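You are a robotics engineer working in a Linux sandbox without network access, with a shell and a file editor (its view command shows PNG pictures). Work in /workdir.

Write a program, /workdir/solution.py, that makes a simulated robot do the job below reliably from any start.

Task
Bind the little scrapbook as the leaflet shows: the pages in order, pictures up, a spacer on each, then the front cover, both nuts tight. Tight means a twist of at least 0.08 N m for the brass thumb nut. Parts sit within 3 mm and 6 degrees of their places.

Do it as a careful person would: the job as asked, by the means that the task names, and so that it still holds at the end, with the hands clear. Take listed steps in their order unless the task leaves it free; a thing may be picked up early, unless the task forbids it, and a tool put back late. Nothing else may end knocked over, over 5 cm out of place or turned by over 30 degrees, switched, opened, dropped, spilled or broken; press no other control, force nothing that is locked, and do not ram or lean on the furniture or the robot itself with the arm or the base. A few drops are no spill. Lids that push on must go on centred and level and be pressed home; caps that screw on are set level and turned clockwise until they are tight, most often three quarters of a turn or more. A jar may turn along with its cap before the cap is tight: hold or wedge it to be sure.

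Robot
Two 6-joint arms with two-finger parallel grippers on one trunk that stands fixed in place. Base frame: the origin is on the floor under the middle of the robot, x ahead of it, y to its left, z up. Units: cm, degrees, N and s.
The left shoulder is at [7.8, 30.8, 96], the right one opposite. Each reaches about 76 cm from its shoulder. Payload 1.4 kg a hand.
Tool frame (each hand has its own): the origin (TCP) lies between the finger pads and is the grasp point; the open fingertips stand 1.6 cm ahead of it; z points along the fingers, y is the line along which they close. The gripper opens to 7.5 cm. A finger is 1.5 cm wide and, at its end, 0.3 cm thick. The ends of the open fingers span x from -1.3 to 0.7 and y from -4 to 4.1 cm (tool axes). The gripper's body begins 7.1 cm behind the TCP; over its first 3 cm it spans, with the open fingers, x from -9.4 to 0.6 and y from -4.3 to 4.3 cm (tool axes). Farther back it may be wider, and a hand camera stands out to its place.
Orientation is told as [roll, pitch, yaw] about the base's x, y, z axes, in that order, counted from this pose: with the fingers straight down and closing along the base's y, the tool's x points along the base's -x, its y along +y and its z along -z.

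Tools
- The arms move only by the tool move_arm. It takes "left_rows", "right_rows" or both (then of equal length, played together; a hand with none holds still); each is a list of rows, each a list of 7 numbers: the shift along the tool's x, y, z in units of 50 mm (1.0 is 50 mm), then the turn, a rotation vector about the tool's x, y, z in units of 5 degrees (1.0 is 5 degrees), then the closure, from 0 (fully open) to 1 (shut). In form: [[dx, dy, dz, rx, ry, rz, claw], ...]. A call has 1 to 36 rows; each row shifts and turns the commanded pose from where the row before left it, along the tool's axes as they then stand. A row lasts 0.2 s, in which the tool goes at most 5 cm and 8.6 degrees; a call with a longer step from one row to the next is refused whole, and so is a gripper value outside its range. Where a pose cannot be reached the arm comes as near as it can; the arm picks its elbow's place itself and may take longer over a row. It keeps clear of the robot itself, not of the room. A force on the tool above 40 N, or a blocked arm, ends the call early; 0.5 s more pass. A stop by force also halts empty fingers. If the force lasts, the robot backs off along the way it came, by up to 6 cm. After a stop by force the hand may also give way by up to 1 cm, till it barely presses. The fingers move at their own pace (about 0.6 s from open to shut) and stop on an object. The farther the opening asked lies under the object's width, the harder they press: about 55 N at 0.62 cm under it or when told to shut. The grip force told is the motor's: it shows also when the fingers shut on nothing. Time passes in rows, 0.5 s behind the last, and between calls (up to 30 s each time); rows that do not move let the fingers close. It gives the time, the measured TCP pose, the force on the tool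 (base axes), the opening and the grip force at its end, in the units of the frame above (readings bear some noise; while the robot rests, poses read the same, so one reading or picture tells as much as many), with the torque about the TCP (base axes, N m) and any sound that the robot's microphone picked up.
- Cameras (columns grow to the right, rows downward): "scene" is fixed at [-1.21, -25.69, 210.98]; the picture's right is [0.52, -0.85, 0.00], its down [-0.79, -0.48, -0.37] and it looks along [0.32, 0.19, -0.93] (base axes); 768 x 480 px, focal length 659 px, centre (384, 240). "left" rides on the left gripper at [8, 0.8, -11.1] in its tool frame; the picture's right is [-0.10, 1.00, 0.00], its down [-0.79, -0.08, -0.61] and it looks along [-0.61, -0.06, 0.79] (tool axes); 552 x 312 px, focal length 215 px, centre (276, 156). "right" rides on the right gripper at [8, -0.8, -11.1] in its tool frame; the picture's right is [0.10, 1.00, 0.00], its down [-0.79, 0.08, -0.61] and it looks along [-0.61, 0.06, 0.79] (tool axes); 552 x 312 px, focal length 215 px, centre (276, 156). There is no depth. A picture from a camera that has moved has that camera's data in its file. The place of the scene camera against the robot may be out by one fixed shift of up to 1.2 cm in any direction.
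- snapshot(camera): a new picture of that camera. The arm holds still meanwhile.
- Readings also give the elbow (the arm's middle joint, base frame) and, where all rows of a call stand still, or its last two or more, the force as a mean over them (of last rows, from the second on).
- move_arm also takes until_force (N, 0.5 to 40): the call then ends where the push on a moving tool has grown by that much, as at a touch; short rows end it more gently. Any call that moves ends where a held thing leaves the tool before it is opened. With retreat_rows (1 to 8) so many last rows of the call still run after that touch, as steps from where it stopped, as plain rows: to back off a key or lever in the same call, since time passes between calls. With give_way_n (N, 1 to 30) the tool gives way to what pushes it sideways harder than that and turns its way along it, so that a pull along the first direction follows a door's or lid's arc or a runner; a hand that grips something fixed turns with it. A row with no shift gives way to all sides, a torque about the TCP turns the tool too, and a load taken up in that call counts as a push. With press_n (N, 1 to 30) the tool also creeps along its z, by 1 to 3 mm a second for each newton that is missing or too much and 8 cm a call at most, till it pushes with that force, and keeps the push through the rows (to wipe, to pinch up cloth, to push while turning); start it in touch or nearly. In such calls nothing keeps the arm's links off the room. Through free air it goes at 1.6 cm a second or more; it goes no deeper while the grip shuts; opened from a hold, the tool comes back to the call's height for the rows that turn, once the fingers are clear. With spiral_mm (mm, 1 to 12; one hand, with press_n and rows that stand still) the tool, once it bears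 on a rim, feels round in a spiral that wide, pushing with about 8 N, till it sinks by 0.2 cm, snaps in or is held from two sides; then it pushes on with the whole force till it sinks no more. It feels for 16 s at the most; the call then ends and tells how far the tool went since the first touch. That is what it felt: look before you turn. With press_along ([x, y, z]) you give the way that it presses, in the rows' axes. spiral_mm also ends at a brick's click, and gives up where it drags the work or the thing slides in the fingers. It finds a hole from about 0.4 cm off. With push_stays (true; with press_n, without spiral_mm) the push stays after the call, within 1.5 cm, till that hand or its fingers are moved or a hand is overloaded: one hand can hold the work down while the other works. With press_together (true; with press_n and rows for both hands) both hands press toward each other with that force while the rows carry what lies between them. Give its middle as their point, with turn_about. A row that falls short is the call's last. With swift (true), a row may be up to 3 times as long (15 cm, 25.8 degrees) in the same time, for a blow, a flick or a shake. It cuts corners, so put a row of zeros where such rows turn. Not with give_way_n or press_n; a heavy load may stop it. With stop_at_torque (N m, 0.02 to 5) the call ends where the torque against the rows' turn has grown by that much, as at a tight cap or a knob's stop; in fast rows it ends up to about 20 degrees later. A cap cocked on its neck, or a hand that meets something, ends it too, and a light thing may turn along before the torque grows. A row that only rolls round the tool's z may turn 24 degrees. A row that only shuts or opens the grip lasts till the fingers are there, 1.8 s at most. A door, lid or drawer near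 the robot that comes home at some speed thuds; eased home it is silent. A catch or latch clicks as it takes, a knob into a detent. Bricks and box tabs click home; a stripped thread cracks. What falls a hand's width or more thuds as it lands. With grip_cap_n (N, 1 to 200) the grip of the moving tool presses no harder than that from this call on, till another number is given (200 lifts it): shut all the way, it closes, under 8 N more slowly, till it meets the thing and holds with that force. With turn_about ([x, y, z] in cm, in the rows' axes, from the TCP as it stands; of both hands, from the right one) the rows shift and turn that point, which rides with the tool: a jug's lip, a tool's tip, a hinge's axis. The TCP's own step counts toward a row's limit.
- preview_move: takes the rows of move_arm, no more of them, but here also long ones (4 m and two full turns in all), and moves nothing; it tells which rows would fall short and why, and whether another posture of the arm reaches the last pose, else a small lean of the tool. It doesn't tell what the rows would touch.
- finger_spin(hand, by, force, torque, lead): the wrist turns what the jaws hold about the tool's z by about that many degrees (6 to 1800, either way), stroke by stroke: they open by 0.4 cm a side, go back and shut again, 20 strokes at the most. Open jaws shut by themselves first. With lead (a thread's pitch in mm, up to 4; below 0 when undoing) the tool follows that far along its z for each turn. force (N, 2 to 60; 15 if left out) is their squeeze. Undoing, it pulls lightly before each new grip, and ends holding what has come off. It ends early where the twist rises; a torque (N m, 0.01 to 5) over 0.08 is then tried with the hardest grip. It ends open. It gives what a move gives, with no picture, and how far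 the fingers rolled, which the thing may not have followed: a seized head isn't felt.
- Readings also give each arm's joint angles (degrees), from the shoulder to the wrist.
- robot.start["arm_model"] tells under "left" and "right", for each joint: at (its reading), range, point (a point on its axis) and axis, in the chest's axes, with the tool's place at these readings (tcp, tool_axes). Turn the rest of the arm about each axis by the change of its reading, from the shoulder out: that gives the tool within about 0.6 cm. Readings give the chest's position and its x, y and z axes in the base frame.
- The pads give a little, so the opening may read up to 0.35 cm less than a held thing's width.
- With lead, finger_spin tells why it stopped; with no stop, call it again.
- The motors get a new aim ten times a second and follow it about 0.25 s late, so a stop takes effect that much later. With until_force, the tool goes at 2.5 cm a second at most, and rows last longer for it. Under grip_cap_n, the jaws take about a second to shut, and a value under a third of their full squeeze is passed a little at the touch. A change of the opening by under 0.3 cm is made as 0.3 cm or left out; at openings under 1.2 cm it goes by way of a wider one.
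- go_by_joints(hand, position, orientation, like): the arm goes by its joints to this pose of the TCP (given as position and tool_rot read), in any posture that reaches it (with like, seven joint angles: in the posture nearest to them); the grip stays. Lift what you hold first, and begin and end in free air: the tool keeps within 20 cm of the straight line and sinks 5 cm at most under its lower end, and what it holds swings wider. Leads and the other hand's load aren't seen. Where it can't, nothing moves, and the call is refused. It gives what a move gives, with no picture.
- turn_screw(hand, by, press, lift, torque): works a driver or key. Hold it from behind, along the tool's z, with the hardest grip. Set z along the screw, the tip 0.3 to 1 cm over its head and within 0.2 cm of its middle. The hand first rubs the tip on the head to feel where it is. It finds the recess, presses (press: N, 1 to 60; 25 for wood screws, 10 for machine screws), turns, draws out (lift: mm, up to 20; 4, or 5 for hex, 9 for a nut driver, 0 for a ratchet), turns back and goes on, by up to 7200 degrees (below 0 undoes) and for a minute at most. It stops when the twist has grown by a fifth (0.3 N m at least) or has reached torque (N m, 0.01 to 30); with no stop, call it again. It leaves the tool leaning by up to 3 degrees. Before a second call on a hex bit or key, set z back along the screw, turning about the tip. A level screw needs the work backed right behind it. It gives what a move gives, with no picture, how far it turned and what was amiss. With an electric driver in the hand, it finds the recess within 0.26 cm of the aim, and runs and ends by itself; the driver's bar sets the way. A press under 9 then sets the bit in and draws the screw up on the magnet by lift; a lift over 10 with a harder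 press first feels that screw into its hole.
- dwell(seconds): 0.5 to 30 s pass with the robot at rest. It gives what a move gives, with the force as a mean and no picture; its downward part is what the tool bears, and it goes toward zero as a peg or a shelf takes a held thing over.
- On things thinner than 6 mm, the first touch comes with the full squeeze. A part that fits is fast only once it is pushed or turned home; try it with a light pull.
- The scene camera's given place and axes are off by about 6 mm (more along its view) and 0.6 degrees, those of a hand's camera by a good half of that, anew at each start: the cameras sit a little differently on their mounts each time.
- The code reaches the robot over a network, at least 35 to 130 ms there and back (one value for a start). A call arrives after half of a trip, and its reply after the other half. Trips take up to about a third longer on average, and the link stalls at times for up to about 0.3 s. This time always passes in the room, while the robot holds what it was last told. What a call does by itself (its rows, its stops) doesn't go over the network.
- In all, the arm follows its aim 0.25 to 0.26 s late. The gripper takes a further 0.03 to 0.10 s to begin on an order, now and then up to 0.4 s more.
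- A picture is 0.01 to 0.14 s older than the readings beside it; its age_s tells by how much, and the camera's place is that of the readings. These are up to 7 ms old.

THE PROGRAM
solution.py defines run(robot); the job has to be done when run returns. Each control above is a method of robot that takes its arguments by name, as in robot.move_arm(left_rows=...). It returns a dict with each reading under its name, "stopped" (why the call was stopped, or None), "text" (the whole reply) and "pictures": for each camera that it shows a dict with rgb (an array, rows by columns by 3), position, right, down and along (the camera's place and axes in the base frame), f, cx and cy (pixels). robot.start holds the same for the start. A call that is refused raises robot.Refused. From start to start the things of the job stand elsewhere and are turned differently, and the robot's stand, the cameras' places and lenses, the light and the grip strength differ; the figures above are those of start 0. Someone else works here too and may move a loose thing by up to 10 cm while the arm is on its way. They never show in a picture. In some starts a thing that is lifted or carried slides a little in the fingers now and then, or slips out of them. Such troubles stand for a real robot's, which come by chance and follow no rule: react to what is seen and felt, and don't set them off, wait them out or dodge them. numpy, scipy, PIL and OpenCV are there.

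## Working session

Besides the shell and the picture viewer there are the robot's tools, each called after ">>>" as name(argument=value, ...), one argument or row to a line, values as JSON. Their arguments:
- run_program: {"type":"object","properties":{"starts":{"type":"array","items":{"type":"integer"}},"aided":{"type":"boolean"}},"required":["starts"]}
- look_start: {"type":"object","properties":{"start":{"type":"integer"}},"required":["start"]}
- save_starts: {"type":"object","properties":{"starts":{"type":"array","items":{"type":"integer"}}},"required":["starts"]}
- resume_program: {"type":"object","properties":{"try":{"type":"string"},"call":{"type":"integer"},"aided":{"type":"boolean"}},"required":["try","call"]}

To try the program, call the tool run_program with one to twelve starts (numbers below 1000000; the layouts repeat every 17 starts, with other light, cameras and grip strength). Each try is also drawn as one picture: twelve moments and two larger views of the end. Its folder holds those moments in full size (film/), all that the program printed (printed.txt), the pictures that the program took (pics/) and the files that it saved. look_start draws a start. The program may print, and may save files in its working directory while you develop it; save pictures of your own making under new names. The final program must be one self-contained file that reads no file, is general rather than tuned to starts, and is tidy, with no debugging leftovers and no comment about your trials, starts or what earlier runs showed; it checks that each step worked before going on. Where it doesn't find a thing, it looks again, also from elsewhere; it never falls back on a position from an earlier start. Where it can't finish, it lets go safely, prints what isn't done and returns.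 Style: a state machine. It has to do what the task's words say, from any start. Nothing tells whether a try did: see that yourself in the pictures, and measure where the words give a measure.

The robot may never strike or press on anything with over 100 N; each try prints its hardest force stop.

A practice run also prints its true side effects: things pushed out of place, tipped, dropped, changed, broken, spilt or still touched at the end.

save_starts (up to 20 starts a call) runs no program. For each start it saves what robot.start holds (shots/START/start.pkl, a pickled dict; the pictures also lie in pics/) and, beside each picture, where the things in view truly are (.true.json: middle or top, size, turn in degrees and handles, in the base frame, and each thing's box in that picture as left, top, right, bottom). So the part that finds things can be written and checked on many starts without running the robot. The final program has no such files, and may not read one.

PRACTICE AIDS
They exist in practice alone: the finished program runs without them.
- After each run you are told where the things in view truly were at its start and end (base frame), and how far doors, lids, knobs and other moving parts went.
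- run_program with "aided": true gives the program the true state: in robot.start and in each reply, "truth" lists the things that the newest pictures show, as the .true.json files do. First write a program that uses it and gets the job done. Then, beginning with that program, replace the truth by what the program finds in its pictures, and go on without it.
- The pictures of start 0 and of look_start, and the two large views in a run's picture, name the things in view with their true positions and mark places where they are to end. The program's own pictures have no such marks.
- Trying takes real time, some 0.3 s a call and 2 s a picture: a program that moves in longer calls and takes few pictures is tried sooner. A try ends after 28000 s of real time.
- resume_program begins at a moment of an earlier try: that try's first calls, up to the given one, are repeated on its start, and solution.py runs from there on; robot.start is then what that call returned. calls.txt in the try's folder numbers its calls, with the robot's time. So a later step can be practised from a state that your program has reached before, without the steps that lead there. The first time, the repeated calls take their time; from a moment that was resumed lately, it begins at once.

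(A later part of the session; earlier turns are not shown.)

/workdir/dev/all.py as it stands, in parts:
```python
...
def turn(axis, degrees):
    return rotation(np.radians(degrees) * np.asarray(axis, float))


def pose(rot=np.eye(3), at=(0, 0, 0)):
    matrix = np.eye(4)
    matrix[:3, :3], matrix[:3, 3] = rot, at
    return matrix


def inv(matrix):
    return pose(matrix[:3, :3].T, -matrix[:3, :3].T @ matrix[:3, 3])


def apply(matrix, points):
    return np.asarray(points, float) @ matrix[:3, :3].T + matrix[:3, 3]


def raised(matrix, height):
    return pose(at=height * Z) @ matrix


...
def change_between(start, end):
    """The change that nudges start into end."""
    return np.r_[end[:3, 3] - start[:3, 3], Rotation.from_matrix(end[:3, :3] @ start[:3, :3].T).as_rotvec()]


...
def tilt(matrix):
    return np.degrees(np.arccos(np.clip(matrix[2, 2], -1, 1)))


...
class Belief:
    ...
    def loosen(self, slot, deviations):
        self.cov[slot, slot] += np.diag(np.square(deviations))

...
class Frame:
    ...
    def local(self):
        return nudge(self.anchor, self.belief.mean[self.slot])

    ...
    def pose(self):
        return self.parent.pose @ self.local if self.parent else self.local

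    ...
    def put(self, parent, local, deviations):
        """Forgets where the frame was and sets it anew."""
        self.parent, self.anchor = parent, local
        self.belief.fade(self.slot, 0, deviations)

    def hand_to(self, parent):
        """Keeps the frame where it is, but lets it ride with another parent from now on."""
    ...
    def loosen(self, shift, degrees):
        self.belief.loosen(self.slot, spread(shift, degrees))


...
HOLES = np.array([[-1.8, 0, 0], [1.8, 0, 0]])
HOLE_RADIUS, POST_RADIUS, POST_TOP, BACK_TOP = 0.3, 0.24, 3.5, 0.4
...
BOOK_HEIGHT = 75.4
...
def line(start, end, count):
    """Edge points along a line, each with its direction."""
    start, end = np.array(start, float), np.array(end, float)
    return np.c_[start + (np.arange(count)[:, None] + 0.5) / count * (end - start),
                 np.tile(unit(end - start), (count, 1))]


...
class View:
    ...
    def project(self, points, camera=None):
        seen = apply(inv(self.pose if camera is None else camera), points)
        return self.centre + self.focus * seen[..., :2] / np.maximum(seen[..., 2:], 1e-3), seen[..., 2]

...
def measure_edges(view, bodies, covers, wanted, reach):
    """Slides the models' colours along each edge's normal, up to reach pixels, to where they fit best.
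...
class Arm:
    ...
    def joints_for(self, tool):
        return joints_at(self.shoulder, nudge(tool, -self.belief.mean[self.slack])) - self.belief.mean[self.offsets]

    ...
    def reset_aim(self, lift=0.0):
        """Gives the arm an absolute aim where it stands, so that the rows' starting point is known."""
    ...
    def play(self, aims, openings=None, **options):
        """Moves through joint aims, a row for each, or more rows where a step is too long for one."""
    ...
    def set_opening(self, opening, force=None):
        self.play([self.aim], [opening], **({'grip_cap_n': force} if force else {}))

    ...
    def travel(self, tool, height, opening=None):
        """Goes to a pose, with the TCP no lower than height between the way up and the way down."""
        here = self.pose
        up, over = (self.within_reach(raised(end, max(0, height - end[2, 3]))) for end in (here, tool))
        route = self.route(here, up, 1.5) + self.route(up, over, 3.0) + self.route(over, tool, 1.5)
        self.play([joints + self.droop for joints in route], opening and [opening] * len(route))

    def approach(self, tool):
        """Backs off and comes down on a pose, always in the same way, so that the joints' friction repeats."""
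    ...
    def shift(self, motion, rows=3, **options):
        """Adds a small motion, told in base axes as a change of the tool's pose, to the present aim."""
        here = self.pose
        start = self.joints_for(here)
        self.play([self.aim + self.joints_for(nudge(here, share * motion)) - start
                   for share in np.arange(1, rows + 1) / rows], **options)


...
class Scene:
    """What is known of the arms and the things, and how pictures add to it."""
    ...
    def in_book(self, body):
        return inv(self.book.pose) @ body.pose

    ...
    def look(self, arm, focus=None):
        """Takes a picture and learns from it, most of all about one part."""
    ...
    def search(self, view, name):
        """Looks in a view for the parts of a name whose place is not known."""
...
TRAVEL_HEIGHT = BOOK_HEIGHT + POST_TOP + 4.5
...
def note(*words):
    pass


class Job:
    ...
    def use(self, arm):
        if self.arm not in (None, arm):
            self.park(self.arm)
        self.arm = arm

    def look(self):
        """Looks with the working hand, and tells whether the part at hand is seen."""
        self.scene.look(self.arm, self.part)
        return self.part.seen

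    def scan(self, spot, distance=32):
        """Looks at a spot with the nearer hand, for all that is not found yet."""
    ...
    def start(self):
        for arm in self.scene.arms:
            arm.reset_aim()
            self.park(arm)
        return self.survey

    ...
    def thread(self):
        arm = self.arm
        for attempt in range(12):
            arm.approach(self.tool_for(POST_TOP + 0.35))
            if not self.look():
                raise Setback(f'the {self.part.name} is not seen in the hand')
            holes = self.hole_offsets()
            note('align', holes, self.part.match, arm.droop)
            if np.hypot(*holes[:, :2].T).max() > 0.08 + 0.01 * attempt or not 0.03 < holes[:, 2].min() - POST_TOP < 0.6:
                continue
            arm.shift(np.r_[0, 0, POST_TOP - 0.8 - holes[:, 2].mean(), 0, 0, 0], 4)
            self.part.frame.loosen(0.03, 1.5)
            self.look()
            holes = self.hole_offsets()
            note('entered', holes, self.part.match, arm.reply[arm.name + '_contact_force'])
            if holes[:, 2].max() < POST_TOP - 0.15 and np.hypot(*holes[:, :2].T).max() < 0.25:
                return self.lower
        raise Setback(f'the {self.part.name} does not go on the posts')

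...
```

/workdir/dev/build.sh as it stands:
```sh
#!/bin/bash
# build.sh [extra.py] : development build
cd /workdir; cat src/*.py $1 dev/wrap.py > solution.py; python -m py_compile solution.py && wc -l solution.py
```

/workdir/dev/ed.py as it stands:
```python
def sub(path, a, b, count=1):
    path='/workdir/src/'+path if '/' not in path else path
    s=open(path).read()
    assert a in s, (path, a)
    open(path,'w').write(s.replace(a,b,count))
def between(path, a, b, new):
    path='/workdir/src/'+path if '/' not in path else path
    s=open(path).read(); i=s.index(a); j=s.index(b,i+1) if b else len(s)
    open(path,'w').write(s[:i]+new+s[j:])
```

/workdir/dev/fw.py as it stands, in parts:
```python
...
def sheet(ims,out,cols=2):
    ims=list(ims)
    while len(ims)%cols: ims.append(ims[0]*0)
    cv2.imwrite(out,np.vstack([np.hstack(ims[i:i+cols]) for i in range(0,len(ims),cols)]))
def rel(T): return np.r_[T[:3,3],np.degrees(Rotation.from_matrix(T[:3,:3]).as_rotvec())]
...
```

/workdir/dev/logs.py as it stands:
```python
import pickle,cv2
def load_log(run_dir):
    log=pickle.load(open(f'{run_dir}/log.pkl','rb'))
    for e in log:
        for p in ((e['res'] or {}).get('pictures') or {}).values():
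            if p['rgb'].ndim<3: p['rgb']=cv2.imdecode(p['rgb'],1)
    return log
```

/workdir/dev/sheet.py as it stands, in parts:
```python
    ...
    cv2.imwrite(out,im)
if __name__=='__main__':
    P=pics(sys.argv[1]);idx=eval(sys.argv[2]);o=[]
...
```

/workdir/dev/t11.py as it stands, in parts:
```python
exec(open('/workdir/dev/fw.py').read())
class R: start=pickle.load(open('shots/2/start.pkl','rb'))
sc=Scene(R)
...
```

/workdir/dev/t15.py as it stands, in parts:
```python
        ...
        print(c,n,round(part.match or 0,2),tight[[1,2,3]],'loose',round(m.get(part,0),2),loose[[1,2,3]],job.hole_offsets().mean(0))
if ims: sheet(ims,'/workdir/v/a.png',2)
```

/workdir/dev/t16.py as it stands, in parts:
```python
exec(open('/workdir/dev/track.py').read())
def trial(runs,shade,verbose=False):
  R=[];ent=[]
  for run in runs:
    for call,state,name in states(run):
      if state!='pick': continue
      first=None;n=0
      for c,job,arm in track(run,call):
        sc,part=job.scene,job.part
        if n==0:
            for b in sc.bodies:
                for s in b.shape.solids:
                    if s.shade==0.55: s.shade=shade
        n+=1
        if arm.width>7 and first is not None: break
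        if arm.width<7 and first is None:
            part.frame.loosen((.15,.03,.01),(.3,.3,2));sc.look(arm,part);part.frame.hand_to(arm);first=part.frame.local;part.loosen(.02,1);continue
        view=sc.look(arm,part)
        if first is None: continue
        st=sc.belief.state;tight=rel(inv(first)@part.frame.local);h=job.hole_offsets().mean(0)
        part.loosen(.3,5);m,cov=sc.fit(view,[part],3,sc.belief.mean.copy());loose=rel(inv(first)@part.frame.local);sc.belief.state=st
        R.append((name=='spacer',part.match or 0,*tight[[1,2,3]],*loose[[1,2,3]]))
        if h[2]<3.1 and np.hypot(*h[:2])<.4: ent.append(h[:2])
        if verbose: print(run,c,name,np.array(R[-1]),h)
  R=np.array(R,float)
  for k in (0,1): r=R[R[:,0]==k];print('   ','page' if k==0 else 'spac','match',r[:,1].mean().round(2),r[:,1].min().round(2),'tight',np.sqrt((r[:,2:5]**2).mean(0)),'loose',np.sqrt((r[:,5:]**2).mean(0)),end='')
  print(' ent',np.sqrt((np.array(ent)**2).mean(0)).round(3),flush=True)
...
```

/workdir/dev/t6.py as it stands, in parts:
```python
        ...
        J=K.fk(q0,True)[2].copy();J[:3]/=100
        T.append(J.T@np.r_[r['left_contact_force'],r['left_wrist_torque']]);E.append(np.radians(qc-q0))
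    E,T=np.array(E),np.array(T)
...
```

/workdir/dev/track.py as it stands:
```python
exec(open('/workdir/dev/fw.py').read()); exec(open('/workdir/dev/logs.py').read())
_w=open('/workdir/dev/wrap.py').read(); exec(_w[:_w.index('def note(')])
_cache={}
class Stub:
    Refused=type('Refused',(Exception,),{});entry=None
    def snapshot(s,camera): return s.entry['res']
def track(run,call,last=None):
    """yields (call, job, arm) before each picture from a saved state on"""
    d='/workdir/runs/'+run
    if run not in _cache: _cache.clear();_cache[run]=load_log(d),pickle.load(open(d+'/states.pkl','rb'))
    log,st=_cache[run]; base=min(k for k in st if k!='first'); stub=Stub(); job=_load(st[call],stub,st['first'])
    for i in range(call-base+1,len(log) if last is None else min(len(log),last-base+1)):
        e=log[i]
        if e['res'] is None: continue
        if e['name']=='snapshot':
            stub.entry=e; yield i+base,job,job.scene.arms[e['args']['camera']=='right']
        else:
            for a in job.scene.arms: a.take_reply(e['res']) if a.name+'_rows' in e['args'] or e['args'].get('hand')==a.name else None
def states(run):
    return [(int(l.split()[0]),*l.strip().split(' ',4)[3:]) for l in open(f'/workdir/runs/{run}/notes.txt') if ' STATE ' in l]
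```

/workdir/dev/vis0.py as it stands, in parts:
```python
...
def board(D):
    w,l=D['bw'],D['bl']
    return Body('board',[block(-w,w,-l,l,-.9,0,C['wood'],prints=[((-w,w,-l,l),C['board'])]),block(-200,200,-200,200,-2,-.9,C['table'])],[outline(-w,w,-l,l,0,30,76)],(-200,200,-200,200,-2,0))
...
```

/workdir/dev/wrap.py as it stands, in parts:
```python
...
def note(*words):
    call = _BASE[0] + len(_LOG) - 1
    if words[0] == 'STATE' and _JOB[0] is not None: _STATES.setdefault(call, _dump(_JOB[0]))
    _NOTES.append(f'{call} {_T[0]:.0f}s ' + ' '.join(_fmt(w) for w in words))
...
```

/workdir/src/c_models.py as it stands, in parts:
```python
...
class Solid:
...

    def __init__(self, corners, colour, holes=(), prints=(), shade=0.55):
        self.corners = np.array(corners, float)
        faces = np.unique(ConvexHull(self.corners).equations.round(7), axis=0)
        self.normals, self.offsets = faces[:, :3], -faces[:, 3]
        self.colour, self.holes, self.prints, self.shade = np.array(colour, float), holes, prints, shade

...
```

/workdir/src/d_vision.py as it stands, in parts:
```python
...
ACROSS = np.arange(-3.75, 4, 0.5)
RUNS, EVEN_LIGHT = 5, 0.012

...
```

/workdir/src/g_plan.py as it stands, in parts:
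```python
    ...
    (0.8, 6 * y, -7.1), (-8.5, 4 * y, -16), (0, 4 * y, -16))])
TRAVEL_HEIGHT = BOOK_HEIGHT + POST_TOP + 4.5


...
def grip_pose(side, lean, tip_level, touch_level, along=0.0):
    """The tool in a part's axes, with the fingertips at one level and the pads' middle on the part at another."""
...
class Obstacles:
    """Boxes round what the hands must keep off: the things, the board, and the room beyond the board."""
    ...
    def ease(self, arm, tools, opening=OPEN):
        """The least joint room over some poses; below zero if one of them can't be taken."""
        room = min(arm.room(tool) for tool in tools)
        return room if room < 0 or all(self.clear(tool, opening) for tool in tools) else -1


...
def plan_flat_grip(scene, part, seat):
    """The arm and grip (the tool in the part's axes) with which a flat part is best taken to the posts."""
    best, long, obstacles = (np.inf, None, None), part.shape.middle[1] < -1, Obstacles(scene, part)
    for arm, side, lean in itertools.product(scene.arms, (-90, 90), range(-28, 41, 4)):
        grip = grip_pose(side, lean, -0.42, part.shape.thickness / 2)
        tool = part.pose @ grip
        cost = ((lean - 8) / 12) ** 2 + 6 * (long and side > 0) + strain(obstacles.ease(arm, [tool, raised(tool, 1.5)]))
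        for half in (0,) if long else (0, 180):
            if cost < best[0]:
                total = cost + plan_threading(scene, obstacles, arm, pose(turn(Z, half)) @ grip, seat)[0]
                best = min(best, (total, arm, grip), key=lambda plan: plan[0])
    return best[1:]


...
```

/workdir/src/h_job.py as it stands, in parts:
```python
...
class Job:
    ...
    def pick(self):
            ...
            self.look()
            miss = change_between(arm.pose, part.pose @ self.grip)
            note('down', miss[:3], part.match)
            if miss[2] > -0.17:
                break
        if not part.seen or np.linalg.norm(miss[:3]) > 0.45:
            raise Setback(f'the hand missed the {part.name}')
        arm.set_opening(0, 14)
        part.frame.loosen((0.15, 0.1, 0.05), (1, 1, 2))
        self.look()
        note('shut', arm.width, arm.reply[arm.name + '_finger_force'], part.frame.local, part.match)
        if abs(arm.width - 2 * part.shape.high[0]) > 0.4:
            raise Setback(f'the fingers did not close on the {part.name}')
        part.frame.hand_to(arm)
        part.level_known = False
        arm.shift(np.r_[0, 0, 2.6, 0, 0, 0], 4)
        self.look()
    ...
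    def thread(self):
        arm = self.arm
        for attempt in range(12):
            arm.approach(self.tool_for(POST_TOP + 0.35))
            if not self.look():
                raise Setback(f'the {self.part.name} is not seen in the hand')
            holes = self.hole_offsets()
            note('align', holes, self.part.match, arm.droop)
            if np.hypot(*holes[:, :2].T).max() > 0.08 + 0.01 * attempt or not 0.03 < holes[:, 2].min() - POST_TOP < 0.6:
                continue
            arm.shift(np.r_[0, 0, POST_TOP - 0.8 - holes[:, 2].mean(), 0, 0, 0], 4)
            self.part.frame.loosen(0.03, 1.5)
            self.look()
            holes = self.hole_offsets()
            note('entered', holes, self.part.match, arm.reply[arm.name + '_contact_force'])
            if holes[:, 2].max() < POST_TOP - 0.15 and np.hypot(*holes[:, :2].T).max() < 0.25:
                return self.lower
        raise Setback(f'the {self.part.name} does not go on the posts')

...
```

```bash
cd /workdir && sed -i 's/_STATES.setdefault(call, _dump(_JOB\[0\]))/_STATES[call] = _dump(_JOB[0])/' dev/wrap.py && python - <<'E'
exec(open('/workdir/dev/ed.py').read())
sub('/workdir/dev/t16.py','''        sc,part=job.scene,job.part
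''','''        if job.part.bound: job.part=min([p for p in job.scene.parts if p.name==name and p.known and not p.bound],key=lambda part: np.linalg.norm(part.frame.local[:2, 3]))
        sc,part=job.scene,job.part
''')
E
(python dev/t16.py 013_start12,013_start8 "[(.012,.55),(.012,.8),(.003,.55)]" > /tmp/a &  python dev/t16.py 013_start12,013_start8 "[(.003,.8),(.001,.75),(.0003,.75)]" > /tmp/b; wait); cat /tmp/a /tmp/b
```

```text
0.012 0.55    page match 0.89 0.78 tight [0.04 0.04 0.74] loose [0.07 0.08 1.57]    spac match 0.83 0.71 tight [0.12 0.06 3.1 ] loose [0.09 0.06 3.65] ent [0.06 0.09]
0.012 0.8    page match 0.92 0.8 tight [0.02 0.01 0.26] loose [0.04 0.03 0.49]    spac match 0.84 0.76 tight [0.1  0.06 2.72] loose [0.09 0.06 3.19] ent [0.06 0.08]
0.003 0.55    page match 0.92 0.8 tight [0.04 0.05 0.97] loose [0.06 0.06 1.33]    spac match 0.86 0.78 tight [0.13 0.07 2.84] loose [0.09 0.05 3.27] ent [0.06 0.08]
0.003 0.8    page match 0.96 0.87 tight [0.03 0.01 0.27] loose [0.05 0.02 0.35]    spac match 0.86 0.76 tight [0.04 0.02 2.7 ] loose [0.08 0.05 3.07] ent [0.06 0.06]
0.001 0.75    page match 0.97 0.89 tight [0.03 0.01 0.36] loose [0.05 0.02 0.42]    spac match 0.86 0.73 tight [0.07 0.04 2.89] loose [0.09 0.06 3.08] ent [0.06 0.08]
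0.0003 0.75    page match 0.97 0.89 tight [0.04 0.01 0.44] loose [0.06 0.02 0.47]    spac match 0.88 0.77 tight [0.03 0.02 1.65] loose [0.07 0.05 2.03] ent [0.06 0.04]
```

```bash
cd /workdir && python - <<'E'
exec(open('/workdir/dev/ed.py').read())
sub('d_vision.py','RUNS, EVEN_LIGHT = 5, 0.012','RUNS, EVEN_LIGHT = 5, 0.0006')
sub('c_models.py','shade=0.55','shade=0.8')
sub('h_job.py',"self.part.frame.loosen(0.03, 1.5)","self.part.loosen(0.03, 2)")
sub('h_job.py',"part.frame.loosen(0.03, 1.5)","part.loosen(0.03, 2)")
sub('h_job.py',"part.frame.loosen((0.15, 0.1, 0.05), (1, 1, 2))","part.frame.loosen((0.15, 0.04, 0.02), (0.5, 0.5, 2))")
sub('g_plan.py',"((lean - 8) / 12) ** 2 + 6 * (long and side > 0)","((lean - 8) / 10) ** 2 + (6 if long else 1) * (side > 0)")
E
dev/build.sh dev/x.py
```

```text
1411 solution.py
```

>>> run_program(
  starts=[12,2],
)

```text
start 12: the program ran to its end; ended at 391 s after 306 calls; force stops 0; side effects: none; picture: runs/014_start12/film.png
truly, at the start (base frame, cm): blue scrapbook page middle [32.0, 20.0, 75.7], turned -90.0 degrees; grey spacer strip middle [31.5, -8.5, 75.5], turned -90.0 degrees; yellow scrapbook page middle [41.2, 34.5, 75.7], turned -90.0 degrees; grey spacer strip middle [31.5, -14.0, 75.5], turned -90.0 degrees; green scrapbook page middle [41.2, 20.0, 75.7], turned -90.0 degrees; grey spacer strip middle [31.5, -19.5, 75.5], turned -90.0 degrees; pink scrapbook page middle [32.0, 34.5, 75.7], turned -90.0 degrees; grey spacer strip middle [31.5, -25.0, 75.5], turned -90.0 degrees; scrapbook front middle [41.2, -11.6, 75.6], turned -90.0 degrees; brass thumb nut middle [41.2, -22.5, 74.9], turned -90.0 degrees; brass thumb nut middle [42.7, -30.7, 74.9], turned -43.0 degrees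; scrapbook back middle [39.5, 4.9, 77.1], turned -90.0 degrees; green craft board middle [37.0, 5.0, 74.6], turned -90.0 degrees
truly, at the end (base frame, cm): blue scrapbook page middle [39.4, 4.9, 76.0], turned -91.0 degrees; grey spacer strip middle [39.4, 9.6, 76.1], turned -91.0 degrees; yellow scrapbook page middle [39.3, 4.9, 76.5], turned -91.0 degrees; grey spacer strip middle [39.4, 9.7, 76.6], turned -88.0 degrees; green scrapbook page middle [39.3, 5.0, 77.1], turned -91.0 degrees; grey spacer strip middle [39.4, 9.7, 77.1], turned -91.0 degrees; pink scrapbook page middle [39.2, 5.0, 77.6], turned -92.0 degrees; grey spacer strip middle [39.4, 9.7, 77.7], turned 90.0 degrees; scrapbook front middle [39.4, 5.0, 78.0], turned -90.0 degrees; brass thumb nut middle [41.2, -22.5, 74.9], turned -90.0 degrees; brass thumb nut middle [42.7, -30.7, 74.9], turned -43.0 degrees; scrapbook back middle [39.5, 4.9, 77.1], turned -90.0 degrees; green craft board middle [37.0, 5.0, 74.6], turned -90.0 degrees; scrapbook leaflet middle [70.7, 3.9, 86.8], turned -79.0 degrees
real 592 sim 391.3 calls 307 todo 0 setbacks 0

start 2: the program ran to its end; ended at 228 s after 161 calls; force stops 0; side effects: album board is still touched; picture: runs/014_start2/film.png
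truly, at the start (base frame, cm): blue scrapbook page middle [42.0, 10.0, 75.7], turned -90.0 degrees; grey spacer strip middle [41.5, -18.5, 75.5], turned -90.0 degrees; yellow scrapbook page middle [51.2, 24.5, 75.7], turned -90.0 degrees; grey spacer strip middle [41.5, -24.0, 75.5], turned -90.0 degrees; green scrapbook page middle [51.2, 10.0, 75.7], turned -90.0 degrees; grey spacer strip middle [41.5, -29.5, 75.5], turned -90.0 degrees; pink scrapbook page middle [42.0, 24.5, 75.7], turned -90.0 degrees; grey spacer strip middle [41.5, -35.0, 75.5], turned -90.0 degrees; scrapbook front middle [51.2, -21.6, 75.6], turned -90.0 degrees; brass thumb nut middle [51.2, -32.5, 74.9], turned -90.0 degrees; brass thumb nut middle [51.2, -37.5, 74.9], turned -90.0 degrees; green craft board middle [47.0, -5.0, 74.6], turned -90.0 degrees; scrapbook back middle [49.5, -5.1, 77.1], turned -90.0 degrees
truly, at the end (base frame, cm): blue scrapbook page middle [49.6, -4.9, 76.1], turned -90.0 degrees; grey spacer strip middle [49.5, -0.2, 76.1], turned 90.0 degrees; yellow scrapbook page middle [49.5, -4.9, 76.6], turned -90.0 degrees; grey spacer strip middle [49.5, -1.7, 77.0], turned -87.0 degrees; green scrapbook page middle [51.2, 10.0, 75.7], turned -90.0 degrees; grey spacer strip middle [41.5, -29.5, 75.5], turned -90.0 degrees; pink scrapbook page middle [42.0, 24.5, 75.7], turned -90.0 degrees; grey spacer strip middle [41.5, -35.0, 75.5], turned -90.0 degrees; scrapbook front middle [51.2, -21.6, 75.6], turned -90.0 degrees; brass thumb nut middle [51.2, -32.5, 74.9], turned -90.0 degrees; brass thumb nut middle [51.2, -37.5, 74.9], turned -90.0 degrees; scrapbook back middle [49.5, -5.0, 77.1], turned -90.0 degrees; green craft board middle [47.0, -5.0,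 74.6], turned -90.0 degrees; scrapbook leaflet middle [81.0, -3.6, 86.8], turned -97.0 degrees; orange t-shirt middle [61.1, 53.7, 77.3], its own corners (two of the hem, then the upper outer ends) [[53.8, 53.7, 73.6], [61.0, 55.1, 73.6], [66.4, 44.4, 73.6], [56.2, 62.1, 73.6]], the middle of its top edge [69.0, 52.7, 74.2], 19% lying open
real 324 sim 227.7 calls 162 todo 6 setbacks 1
```

```bash
cd /workdir && for r in runs/014*; do echo $r; grep -E "SETBACK|entered|released|Error|not there" $r/notes.txt | cut -c1-130 | tail -40; grep -c align $r/notes.txt; tail -4 $r/notes.txt | cut -c1-150; done
```

```text
runs/014_start12
38 61s entered [-0.01 -0.04 2.71 -0.01 -0.03 2.71] 0.94 [-0.3, -0.8, 0.0]
43 65s released [0.01 -0.02 0.44 -0.45 0.02 0.09] 0.98
65 90s entered [0.04 -0.05 2.77 0.04 -0.05 2.77] 0.86 [0.8, -0.9, 0.7]
72 96s released [0.02 -0.04 0.62 0.24 -0.40 -0.16] 0.97
92 121s entered [0.02 -0.02 2.77 0.02 -0.02 2.77] 0.92 [-0.2, 0.2, 0.9]
97 125s released [-0.00 -0.01 0.94 -0.69 0.34 0.32] 0.99
125 158s entered [-0.03 -0.00 2.78 -0.03 -0.02 2.80] 0.83 [-1.0, 1.7, 1.4]
132 165s released [-0.04 0.00 1.11 -0.23 0.02 0.07] 0.90
152 188s entered [0.04 -0.01 2.64 0.04 -0.01 2.64] 0.97 [-0.5, -0.3, 1.8]
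157 192s released [-0.00 -0.02 1.47 -0.02 0.30 -0.14] 0.96
190 238s entered [0.08 0.04 3.39 0.08 0.05 3.39] 0.73 [1.1, 0.1, 5.4]
194 243s entered [0.10 0.03 3.41 0.10 0.04 3.43] 0.67 [0.6, -0.9, 3.3]
200 251s entered [0.08 0.03 3.42 0.08 0.04 3.42] 0.69 [0.0, 0.7, 4.7]
204 256s entered [0.00 -0.01 2.94 0.00 -0.01 2.95] 0.78 [1.0, 1.1, 1.7]
211 262s released [-0.03 0.03 1.64 -0.16 0.17 0.11] 0.72
230 289s entered [0.00 -0.02 3.15 0.00 -0.03 3.15] 0.98 [0.3, -0.2, 0.9]
235 294s released [-0.02 0.02 1.98 0.31 0.09 -0.29] 0.99
269 346s entered [0.09 0.10 2.72 0.09 0.11 2.73] 0.77 [0.9, -0.4, 1.2]
272 348s released [-0.03 0.02 2.11 0.64 0.17 179.42] 1.00
301 387s entered [0.07 -0.02 3.30 0.07 -0.03 3.30] 0.93 [-0.4, 0.3, 3.8]
306 391s released [-0.02 0.02 2.43 -0.08 -0.08 0.43] 0.91
37
303 389s lower [0.07 -0.01 3.29 0.07 -0.02 3.29] 0.93 [0.0, 0.5, 6.8]
305 391s STATE check_seat front cover
306 391s released [-0.02 0.02 2.43 -0.08 -0.08 0.43] 0.91
306 391s STATE choose front cover
runs/014_start2
44 66s entered [-0.03 0.03 2.55 -0.04 0.05 2.71] 0.94 [1.7, -1.1, 0.3]
51 73s released [0.01 -0.00 0.40 -0.17 -0.09 0.06] 0.98
91 131s entered [-0.08 -0.04 2.48 -0.09 -0.04 2.67] 0.75 [0.9, -0.3, 0.9]
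96 136s released [0.00 0.02 0.61 -0.15 -0.30 179.99] 0.91
119 169s entered [-0.06 0.05 2.61 -0.07 0.05 2.79] 0.95 [-0.5, 0.2, 2.8]
124 174s released [-0.00 0.03 0.88 -0.29 0.11 -0.31] 0.97
154 222s entered [-0.09 -0.07 3.26 -0.09 -0.08 3.25] 0.89 [0.3, 0.4, 5.7]
161 228s released [0.00 0.00 1.10 0.00 0.00 180.00] 0.32
161 228s SETBACK the spacer does not lie on the stack
23
160 228s STATE check_seat spacer
161 228s released [0.00 0.00 1.10 0.00 0.00 180.00] 0.32
161 228s SETBACK the spacer does not lie on the stack
161 228s STATE recover spacer
```

```bash
cd /workdir && cat >> src/g_plan.py <<'E'
def nut_grip(side, lean):
    return grip_pose(side, lean, 0.2, 0.65)


def plan_stroke(scene, obstacles, arm, post, hold, least=3):
    """The headings, first and last, through which the arm can turn a nut clockwise on a post, or None."""
    sides = np.arange(170, -171, -10)
    tools = ([scene.book.pose @ pose(turn(Z, side), post + height * Z) @ hold for height in (POST_TOP + 0.5, POST_TOP - 0.7)]
             for side in sides)
    free = [obstacles.ease(arm, pair, NUT_OPENING) >= least for pair in tools]
    runs = [[side for side, _ in run] for good, run in itertools.groupby(zip(sides, free), key=lambda pair: pair[1]) if good]
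    run = max(runs, key=len, default=[])
    return (run[0], run[-1]) if len(run) > 3 else None


E
python - <<'E'
exec(open('/workdir/dev/ed.py').read())
sub('g_plan.py','TRAVEL_HEIGHT = BOOK_HEIGHT + POST_TOP + 4.5','TRAVEL_HEIGHT = BOOK_HEIGHT + POST_TOP + 4.5\nNUT_OPENING = 3.0')
E
cat > dev/t17.py <<'E'
exec(open('/workdir/dev/fw.py').read())
class R: start=pickle.load(open('shots/2/start.pkl','rb'))
sc=Scene(R)
sc.parts[4].frame.put(sc.book,pose(at=(0,0,2.4)),np.zeros(6))
for bx,by in [(47,-15),(52,-5),(47,-5),(47,-10),(47,5),(52,-10),(37,5),(47,0)]:
    sc.board.put(None,pose(at=(bx+2.5,by+4.7,75.4)),np.zeros(6));ob=Obstacles(sc)
    ob.high[[i for i in range(len(ob.high)) if ob.high[i,2]>3.3 and ob.high[i,2]<4],2]=0
    for arm in sc.arms:
        out=f'{bx},{by} {arm.name[0]}: '
        for post in HOLES:
            for lean in (0,10,20,25,30,35,40):
                s=plan_stroke(sc,ob,arm,post,nut_grip(0,lean),5);out+=f'{s[0]-s[1] if s else 0:4d}'
            out+=' |'
        print(out)
E
python dev/t17.py
```

```text
47,-15 l:    0   0   0   0  70  90 110 |   0   0   0   0   0  60  80 |
47,-15 r:  230 230 210 210 210 190 190 |  50 220 210 200 190 180 170 |
52,-5 l:    0   0  30  90 110 120 130 |   0   0   0   0  60  80 100 |
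52,-5 r:    0   0  50 100 110 120 130 |   0   0   0   0  60  90 100 |
47,-5 l:    0   0 170 170 160 160 160 |   0   0  90 110 130 130 130 |
47,-5 r:    0 230 170 170 170 170 170 |   0   0  90 120 130 130 140 |
47,-10 l:    0   0  80 120 120 140 140 |   0   0   0  40  80 100 110 |
47,-10 r:   70 220 220 200 200 190 180 |   0   0 160 160 160 160 160 |
47,5 l:  230 230 210 210 210 190 190 |  40 220 210 190 190 180 170 |
47,5 r:    0   0   0  40  80 100 110 |   0   0   0   0   0  60  80 |
52,-10 l:    0   0   0   0  70  90 100 |   0   0   0   0   0  50  70 |
52,-10 r:    0   0 130 140 150 150 150 |   0   0   0  90 110 110 130 |
37,5 l:  230 220 210 210 200 190 190 | 240 210 210 190 190 190 180 |
37,5 r:   30 220 180 180 170 170 160 |   0   0 120 140 140 140 140 |
47,0 l:   60 220 220 210 200 190 180 |   0   0 160 160 160 160 160 |
47,0 r:    0   0 100 120 120 140 140 |   0   0   0  60  90 110 110 |
```

```bash
cd /workdir && cat > dev/x.py <<'E'
RESUME = ('014_start12', 306)
def F(arm): return np.r_[arm.reply[arm.name + '_contact_force'], arm.reply[arm.name + '_wrist_torque']]
def experiment(job):
    scene = job.scene; arm = scene.arms[1]; job.use(arm); lean = 16; post = HOLES[0]
    job.scan(apply(scene.board.pose, (2, -33, -1)), 24)
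    part = job.part = [p for p in scene.parts if p.name == 'nut' and p.known][0]
    note('nuts', *[p.frame.local for p in scene.parts if p.name == 'nut' and p.known])
    grip = nut_grip(10, lean)
    arm.travel(raised(part.pose @ grip, 4), TRAVEL_HEIGHT, NUT_OPENING + 1); arm.reset_aim(); job.look(); note('over', part.frame.local, part.match)
    for _ in range(4):
        arm.approach(raised(part.pose @ grip, 1.3)); job.look()
        miss = change_between(arm.pose, raised(part.pose @ grip, 1.3)); note('hover', miss[:3], part.match, part.frame.local)
        if np.linalg.norm(miss[:3]) < 0.15: break
    for _ in range(3):
        arm.shift(change_between(arm.pose, part.pose @ grip)[2] * np.eye(6)[2], 4); job.look()
        miss = change_between(arm.pose, part.pose @ grip); note('down', miss[:3], part.match)
        if miss[2] > -0.12: break
    arm.set_opening(0, 14); part.frame.loosen((0.1, 0.1, 0.01), 0); job.look(); note('shut', arm.width, part.frame.local, part.match)
    part.frame.hand_to(arm); arm.shift(np.r_[0, 0, 2.6, 0, 0, 0], 4); job.look(); note('lifted', inv(part.frame.local) @ inv(grip), part.match)
    hold = pose(turn(Z, -10)) @ inv(part.frame.local)
    obstacles = Obstacles(scene, part); obstacles.high[(obstacles.high[:, 2] > 3.3) & (obstacles.high[:, 2] < 4), 2] = 0
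    first, last = plan_stroke(scene, obstacles, arm, post, hold, 8); note('stroke', first, last)
    def tool_for(side, height): return scene.book.pose @ pose(turn(Z, side - 10), post + height * Z) @ inv(part.frame.local)
    def offset(): return scene.in_book(part)[:3, 3] - post
    arm.travel(tool_for(first, POST_TOP + 2), TRAVEL_HEIGHT); arm.reset_aim(); job.look(); note('above', offset(), part.match)
    for attempt in range(10):
        arm.approach(tool_for(first, POST_TOP + 0.35)); job.look(); o = offset(); note('align', o, part.match, tilt(scene.in_book(part)))
        if np.hypot(*o[:2]) < 0.06 + 0.01 * attempt and 0.05 < o[2] - POST_TOP < 0.6: break
    for k in range(3):
        arm.shift(np.r_[0, 0, -0.6, 0, 0, 0], 3); job.look(); note('press', offset(), part.match, F(arm))
    note('STATE', 'set', first, last); job.first, job.last, job.post, job.lean = first, last, post, lean
    note('STATE', 'set', first, last)
    centre = apply(scene.book.pose, post)
    for k in range(6):
        here = arm.pose; start = arm.joints_for(here)
        about = lambda a: pose(at=centre) @ pose(turn(Z, a)) @ pose(at=-centre) @ here
        arm.play([arm.aim + arm.joints_for(about(-a)) - start for a in np.linspace(0, (first - last) / 6, 5)[1:]])
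        job.look(); note('turn', offset(), part.match, F(arm), arm.reply['text'].count('ound'))
    arm.set_opening(NUT_OPENING); part.frame.hand_to(scene.book); part.frame.loosen(0.1, (2, 2, 0)); job.look(); note('open', offset(), part.match)
    arm.shift(np.r_[0, 0, 3, 0, 0, 0], 4); job.look(); note('up', offset(), part.match)
E
dev/build.sh dev/x.py
```

```text
1466 solution.py
```

>>> resume_program(
  try="014_start12",
  call=306,
)

```text
start 12: the program ran to its end; ended at 428 s after 23 calls; force stops 0; side effects: mini nut1 is still touched; picture: runs/015_start12/film.png
truly, at the start (base frame, cm): blue scrapbook page middle [32.0, 20.0, 75.7], turned -90.0 degrees; grey spacer strip middle [31.5, -8.5, 75.5], turned -90.0 degrees; yellow scrapbook page middle [41.2, 34.5, 75.7], turned -90.0 degrees; grey spacer strip middle [31.5, -14.0, 75.5], turned -90.0 degrees; green scrapbook page middle [41.2, 20.0, 75.7], turned -90.0 degrees; grey spacer strip middle [31.5, -19.5, 75.5], turned -90.0 degrees; pink scrapbook page middle [32.0, 34.5, 75.7], turned -90.0 degrees; grey spacer strip middle [31.5, -25.0, 75.5], turned -90.0 degrees; scrapbook front middle [41.2, -11.6, 75.6], turned -90.0 degrees; brass thumb nut middle [41.2, -22.5, 74.9], turned -90.0 degrees; brass thumb nut middle [42.7, -30.7, 74.9], turned -43.0 degrees; scrapbook back middle [39.5, 4.9, 77.1], turned -90.0 degrees; green craft board middle [37.0, 5.0, 74.6], turned -90.0 degrees
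truly, at the end (base frame, cm): blue scrapbook page middle [39.4, 4.9, 76.0], turned -90.0 degrees; grey spacer strip middle [39.4, 9.6, 76.1], turned -90.0 degrees; yellow scrapbook page middle [39.3, 4.9, 76.5], turned -91.0 degrees; grey spacer strip middle [39.4, 9.7, 76.6], turned -88.0 degrees; green scrapbook page middle [39.3, 5.0, 77.0], turned -91.0 degrees; grey spacer strip middle [39.4, 9.7, 77.1], turned -91.0 degrees; pink scrapbook page middle [39.2, 5.0, 77.6], turned -92.0 degrees; grey spacer strip middle [39.4, 9.7, 77.7], turned 90.0 degrees; scrapbook front middle [39.4, 5.0, 78.0], turned -90.0 degrees; brass thumb nut middle [41.2, -22.5, 74.9], turned -90.0 degrees; brass thumb nut middle [38.0, 9.5, 82.3], turned 92.0 degrees; scrapbook back middle [39.5, 4.9, 77.1], turned -90.0 degrees; green craft board middle [37.0, 5.0, 74.6], turned -90.0 degrees; scrapbook leaflet middle [70.7, 3.9, 86.8], turned -79.0 degrees; orange t-shirt middle [51.1, 63.7, 77.3], its own corners (two of the hem, then the upper outer ends) [[43.8, 63.7, 73.6], [51.0, 65.1, 73.6], [56.4, 54.4, 73.6], [46.2, 72.1, 73.6]], the middle of its top edge [59.0, 62.8, 74.2], 19% lying open
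Traceback (most recent call last):
  File "solution.py", line 1456, in run
    globals().get('experiment', Job.run)(_JOB[0])
    ~~~~~~~~~~~~~~~~~~~~~~~~~~~~~~~~~~~~^^^^^^^^^
  File "solution.py", line 1385, in experiment
    arm.approach(tool_for(first, POST_TOP + 0.35)); job.look(); o = offset(); note('align', o, part.match, tilt(scene.in_book(part)))
    ~~~~~~~~~~~~^^^^^^^^^^^^^^^^^^^^^^^^^^^^^^^^^^
  File "solution.py", line 759, in approach
    raise Setback(f'a pose is beyond the {self.name} arm')
<run_path>.Setback: a pose is beyond the right arm

real 55 sim 428.0 calls 24 todo 0 setbacks 0
```

```bash
cd /workdir && r=$(ls -d runs/* | tail -1); echo $r; cut -c1-170 $r/notes.txt
```

```text
runs/015_start12
309 400s scan True ['nut']
309 400s nuts [3.12 -40.33 -1.04 -0.49 -0.08 0.00]
312 404s over [3.35 -40.40 -0.99 3.87 -21.41 0.53] 0.84
314 406s hover [0.15 0.22 0.10] 0.76 [3.42 -40.39 -1.12 3.97 -20.44 1.90]
316 409s hover [0.02 -0.13 0.01] 0.77 [3.43 -40.39 -1.13 3.95 -19.94 1.59]
318 410s down [-0.16 -0.11 -0.27] 0.62
320 412s down [-0.28 -0.11 -0.23] 0.62
322 414s down [-0.61 -0.20 -0.35] 0.71
324 417s shut 1.54 [3.30 -40.44 -1.22 4.54 -20.79 1.27] 0.47
326 419s lifted [0.99 0.29 -0.01 0.21 -1.27 0.60] 0.29
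326 419s stroke 150 -40
329 428s above [0.05 -0.05 5.87] 0.65
Traceback (most recent call last):
  File "solution.py", line 1456, in run
    globals().get('experiment', Job.run)(_JOB[0])
    ~~~~~~~~~~~~~~~~~~~~~~~~~~~~~~~~~~~~^^^^^^^^^
  File "solution.py", line 1385, in experiment
    arm.approach(tool_for(first, POST_TOP + 0.35)); job.look(); o = offset(); note('align', o, part.match, tilt(scene.in_book(part)))
    ~~~~~~~~~~~~^^^^^^^^^^^^^^^^^^^^^^^^^^^^^^^^^^
  File "solution.py", line 759, in approach
    raise Setback(f'a pose is beyond the {self.name} arm')
<run_path>.Setback: a pose is beyond the right arm
```

```bash
cd /workdir && python - <<'E'
exec(open('/workdir/dev/logs.py').read())
import numpy as np
L=load_log('/workdir/runs/015_start12');ims=[]
for c,box in ((309,(170,20,380,170)),(312,(225,95,330,170)),(316,(225,85,330,160)),(324,(225,85,330,160)),(326,(225,85,330,160)),(329,(225,70,330,145))):
    im=L[c-306]['res']['pictures']['right']['rgb'][box[1]:box[3],box[0]:box[2],::-1]
    im=cv2.resize(np.clip(im*1.5,0,255).astype('uint8'),(525,375),interpolation=cv2.INTER_CUBIC);cv2.putText(im,str(c),(5,20),0,.6,(0,255,255),2);ims.append(im)
cv2.imwrite('/workdir/v/a.png',np.vstack([np.hstack(ims[:3]),np.hstack(ims[3:])]))
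E
```

```text
(no output)
```

View /workdir/v/a.png

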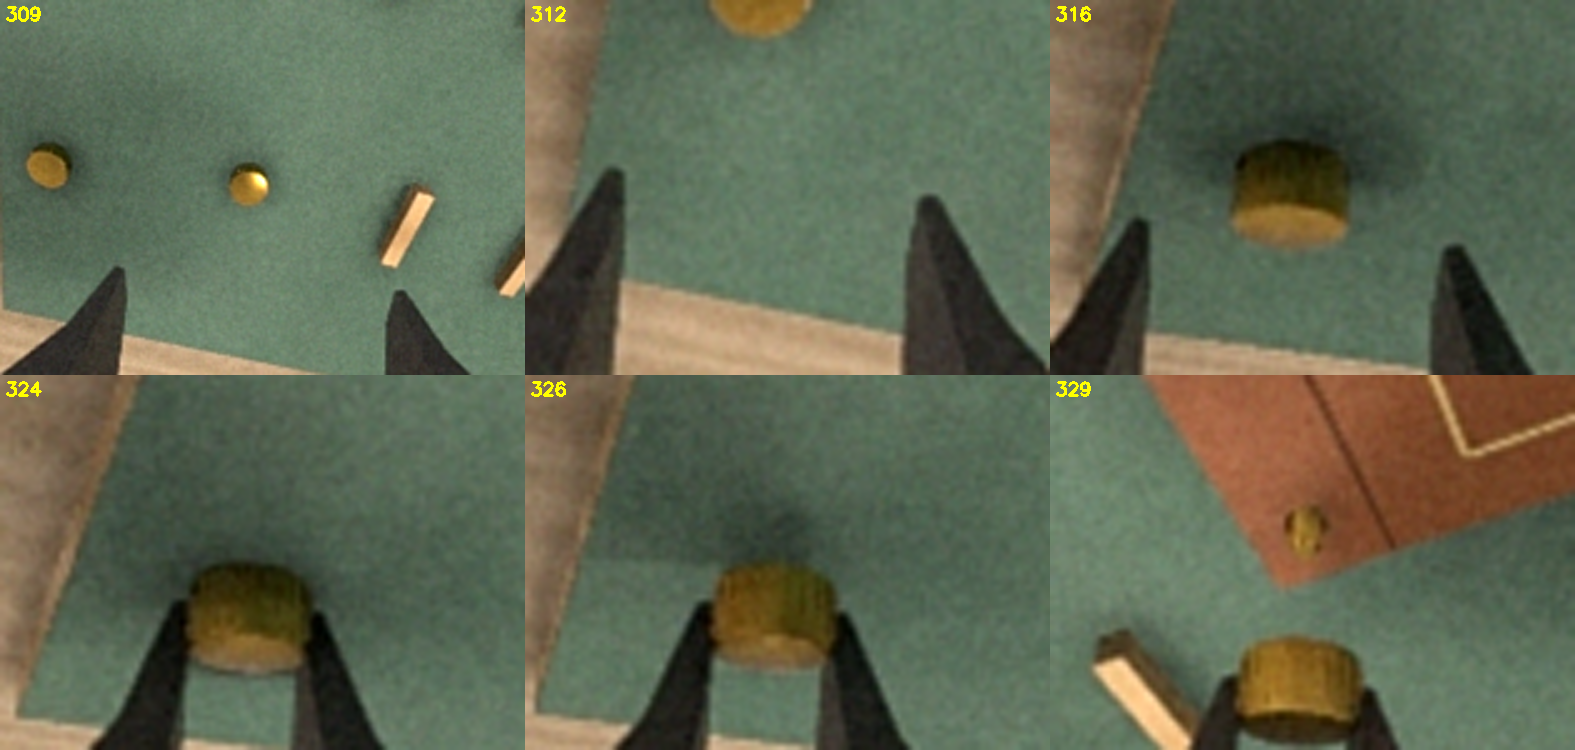

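```bash
cd /workdir && cat > dev/t18.py <<'E'
exec(open('/workdir/dev/track.py').read())
ims=[]
def crop(sc,view,part,c,S=10,r=22):
    u=view.project(part.middle)[0].round().astype(int);u=np.clip(u,r,view.size-r)
    im=cv2.resize(np.clip(view.rgb[u[1]-r:u[1]+r,u[0]-r:u[0]+r,::-1]*1.5/view.gain.mean(),0,255).astype('uint8'),None,fx=S,fy=S,interpolation=cv2.INTER_CUBIC)
    for e in measure_edges(view,sc.bodies,sc.covers,[part],2):
        for p,f,w in zip(view.project(apply(part.pose,e.local))[0],e.found,e.trust):
            a,b=(tuple(((x-u+r+.5)*S).astype(int).tolist()) for x in (p,f))
            cv2.line(im,a,b,(0,0,255),1);cv2.circle(im,a,2,(0,255,0) if w>.25 else (255,0,0),-1)
    cv2.putText(im,f'{c} {part.match}'[:9],(5,20),0,.6,(0,255,255),2);return im
if __name__=='__main__':
  exec(open('/workdir/dev/logs.py').read())
  log=load_log('/workdir/runs/015_start12');st=pickle.load(open('/workdir/runs/014_start12/states.pkl','rb'))
  _cache['015_start12']=log,{306:st[306],'first':st['first']}
  for c,job,arm in track('015_start12',306,322):
    sc=job.scene;view=sc.look(arm);sc.search(view,'nut')
    nuts=[p for p in sc.parts if p.name=='nut' and p.known]
    print(c,[(rel(p.frame.local),p.match,p.level_known) for p in nuts])
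    ims.append(crop(sc,view,nuts[0],c))
  sheet(ims,'/workdir/v/a.png',4)
E
python dev/t18.py | cut -c1-250
```

```text
309 [(array([  3.12, -40.33,  -1.04,  -0.49,  -0.08,   0.  ]), np.float64(0.6428571428571429), True)]
312 [(array([  3.16, -40.37,  -1.08,  -0.43,  -0.07,   0.  ]), np.float64(0.6363636363636364), True)]
314 [(array([  3.18, -40.38,  -1.1 ,  -0.48,  -0.31,   0.  ]), np.float64(0.65625), True)]
316 [(array([  3.19, -40.4 ,  -1.11,  -0.61,  -0.54,   0.01]), np.float64(0.75), True), (array([  3.2 , -17.7 ,  -1.33,  -0.52,  -0.39,   0.  ]), np.float64(0.8571428571428571), False)]
318 [(array([  3.2 , -40.41,  -1.13,  -0.6 ,  -0.63,   0.01]), np.float64(0.6875), True), (array([  3.05, -17.99,  -1.25,  -0.88,  -0.33,  -0.  ]), np.float64(0.7333333333333333), False)]
320 [(array([  3.2 , -40.41,  -1.13,  -0.6 ,  -0.63,   0.01]), np.float64(0.5625), True), (array([  3.01, -18.1 ,  -1.22,  -1.38,  -0.55,  -0.  ]), np.float64(0.78125), False)]
322 [(array([  3.2 , -40.41,  -1.14,  -0.46,  -0.58,   0.01]), np.float64(0.6875), True), (array([  2.99, -18.16,  -1.2 ,  -1.69,  -0.6 ,  -0.  ]), np.float64(0.75), False)]
```

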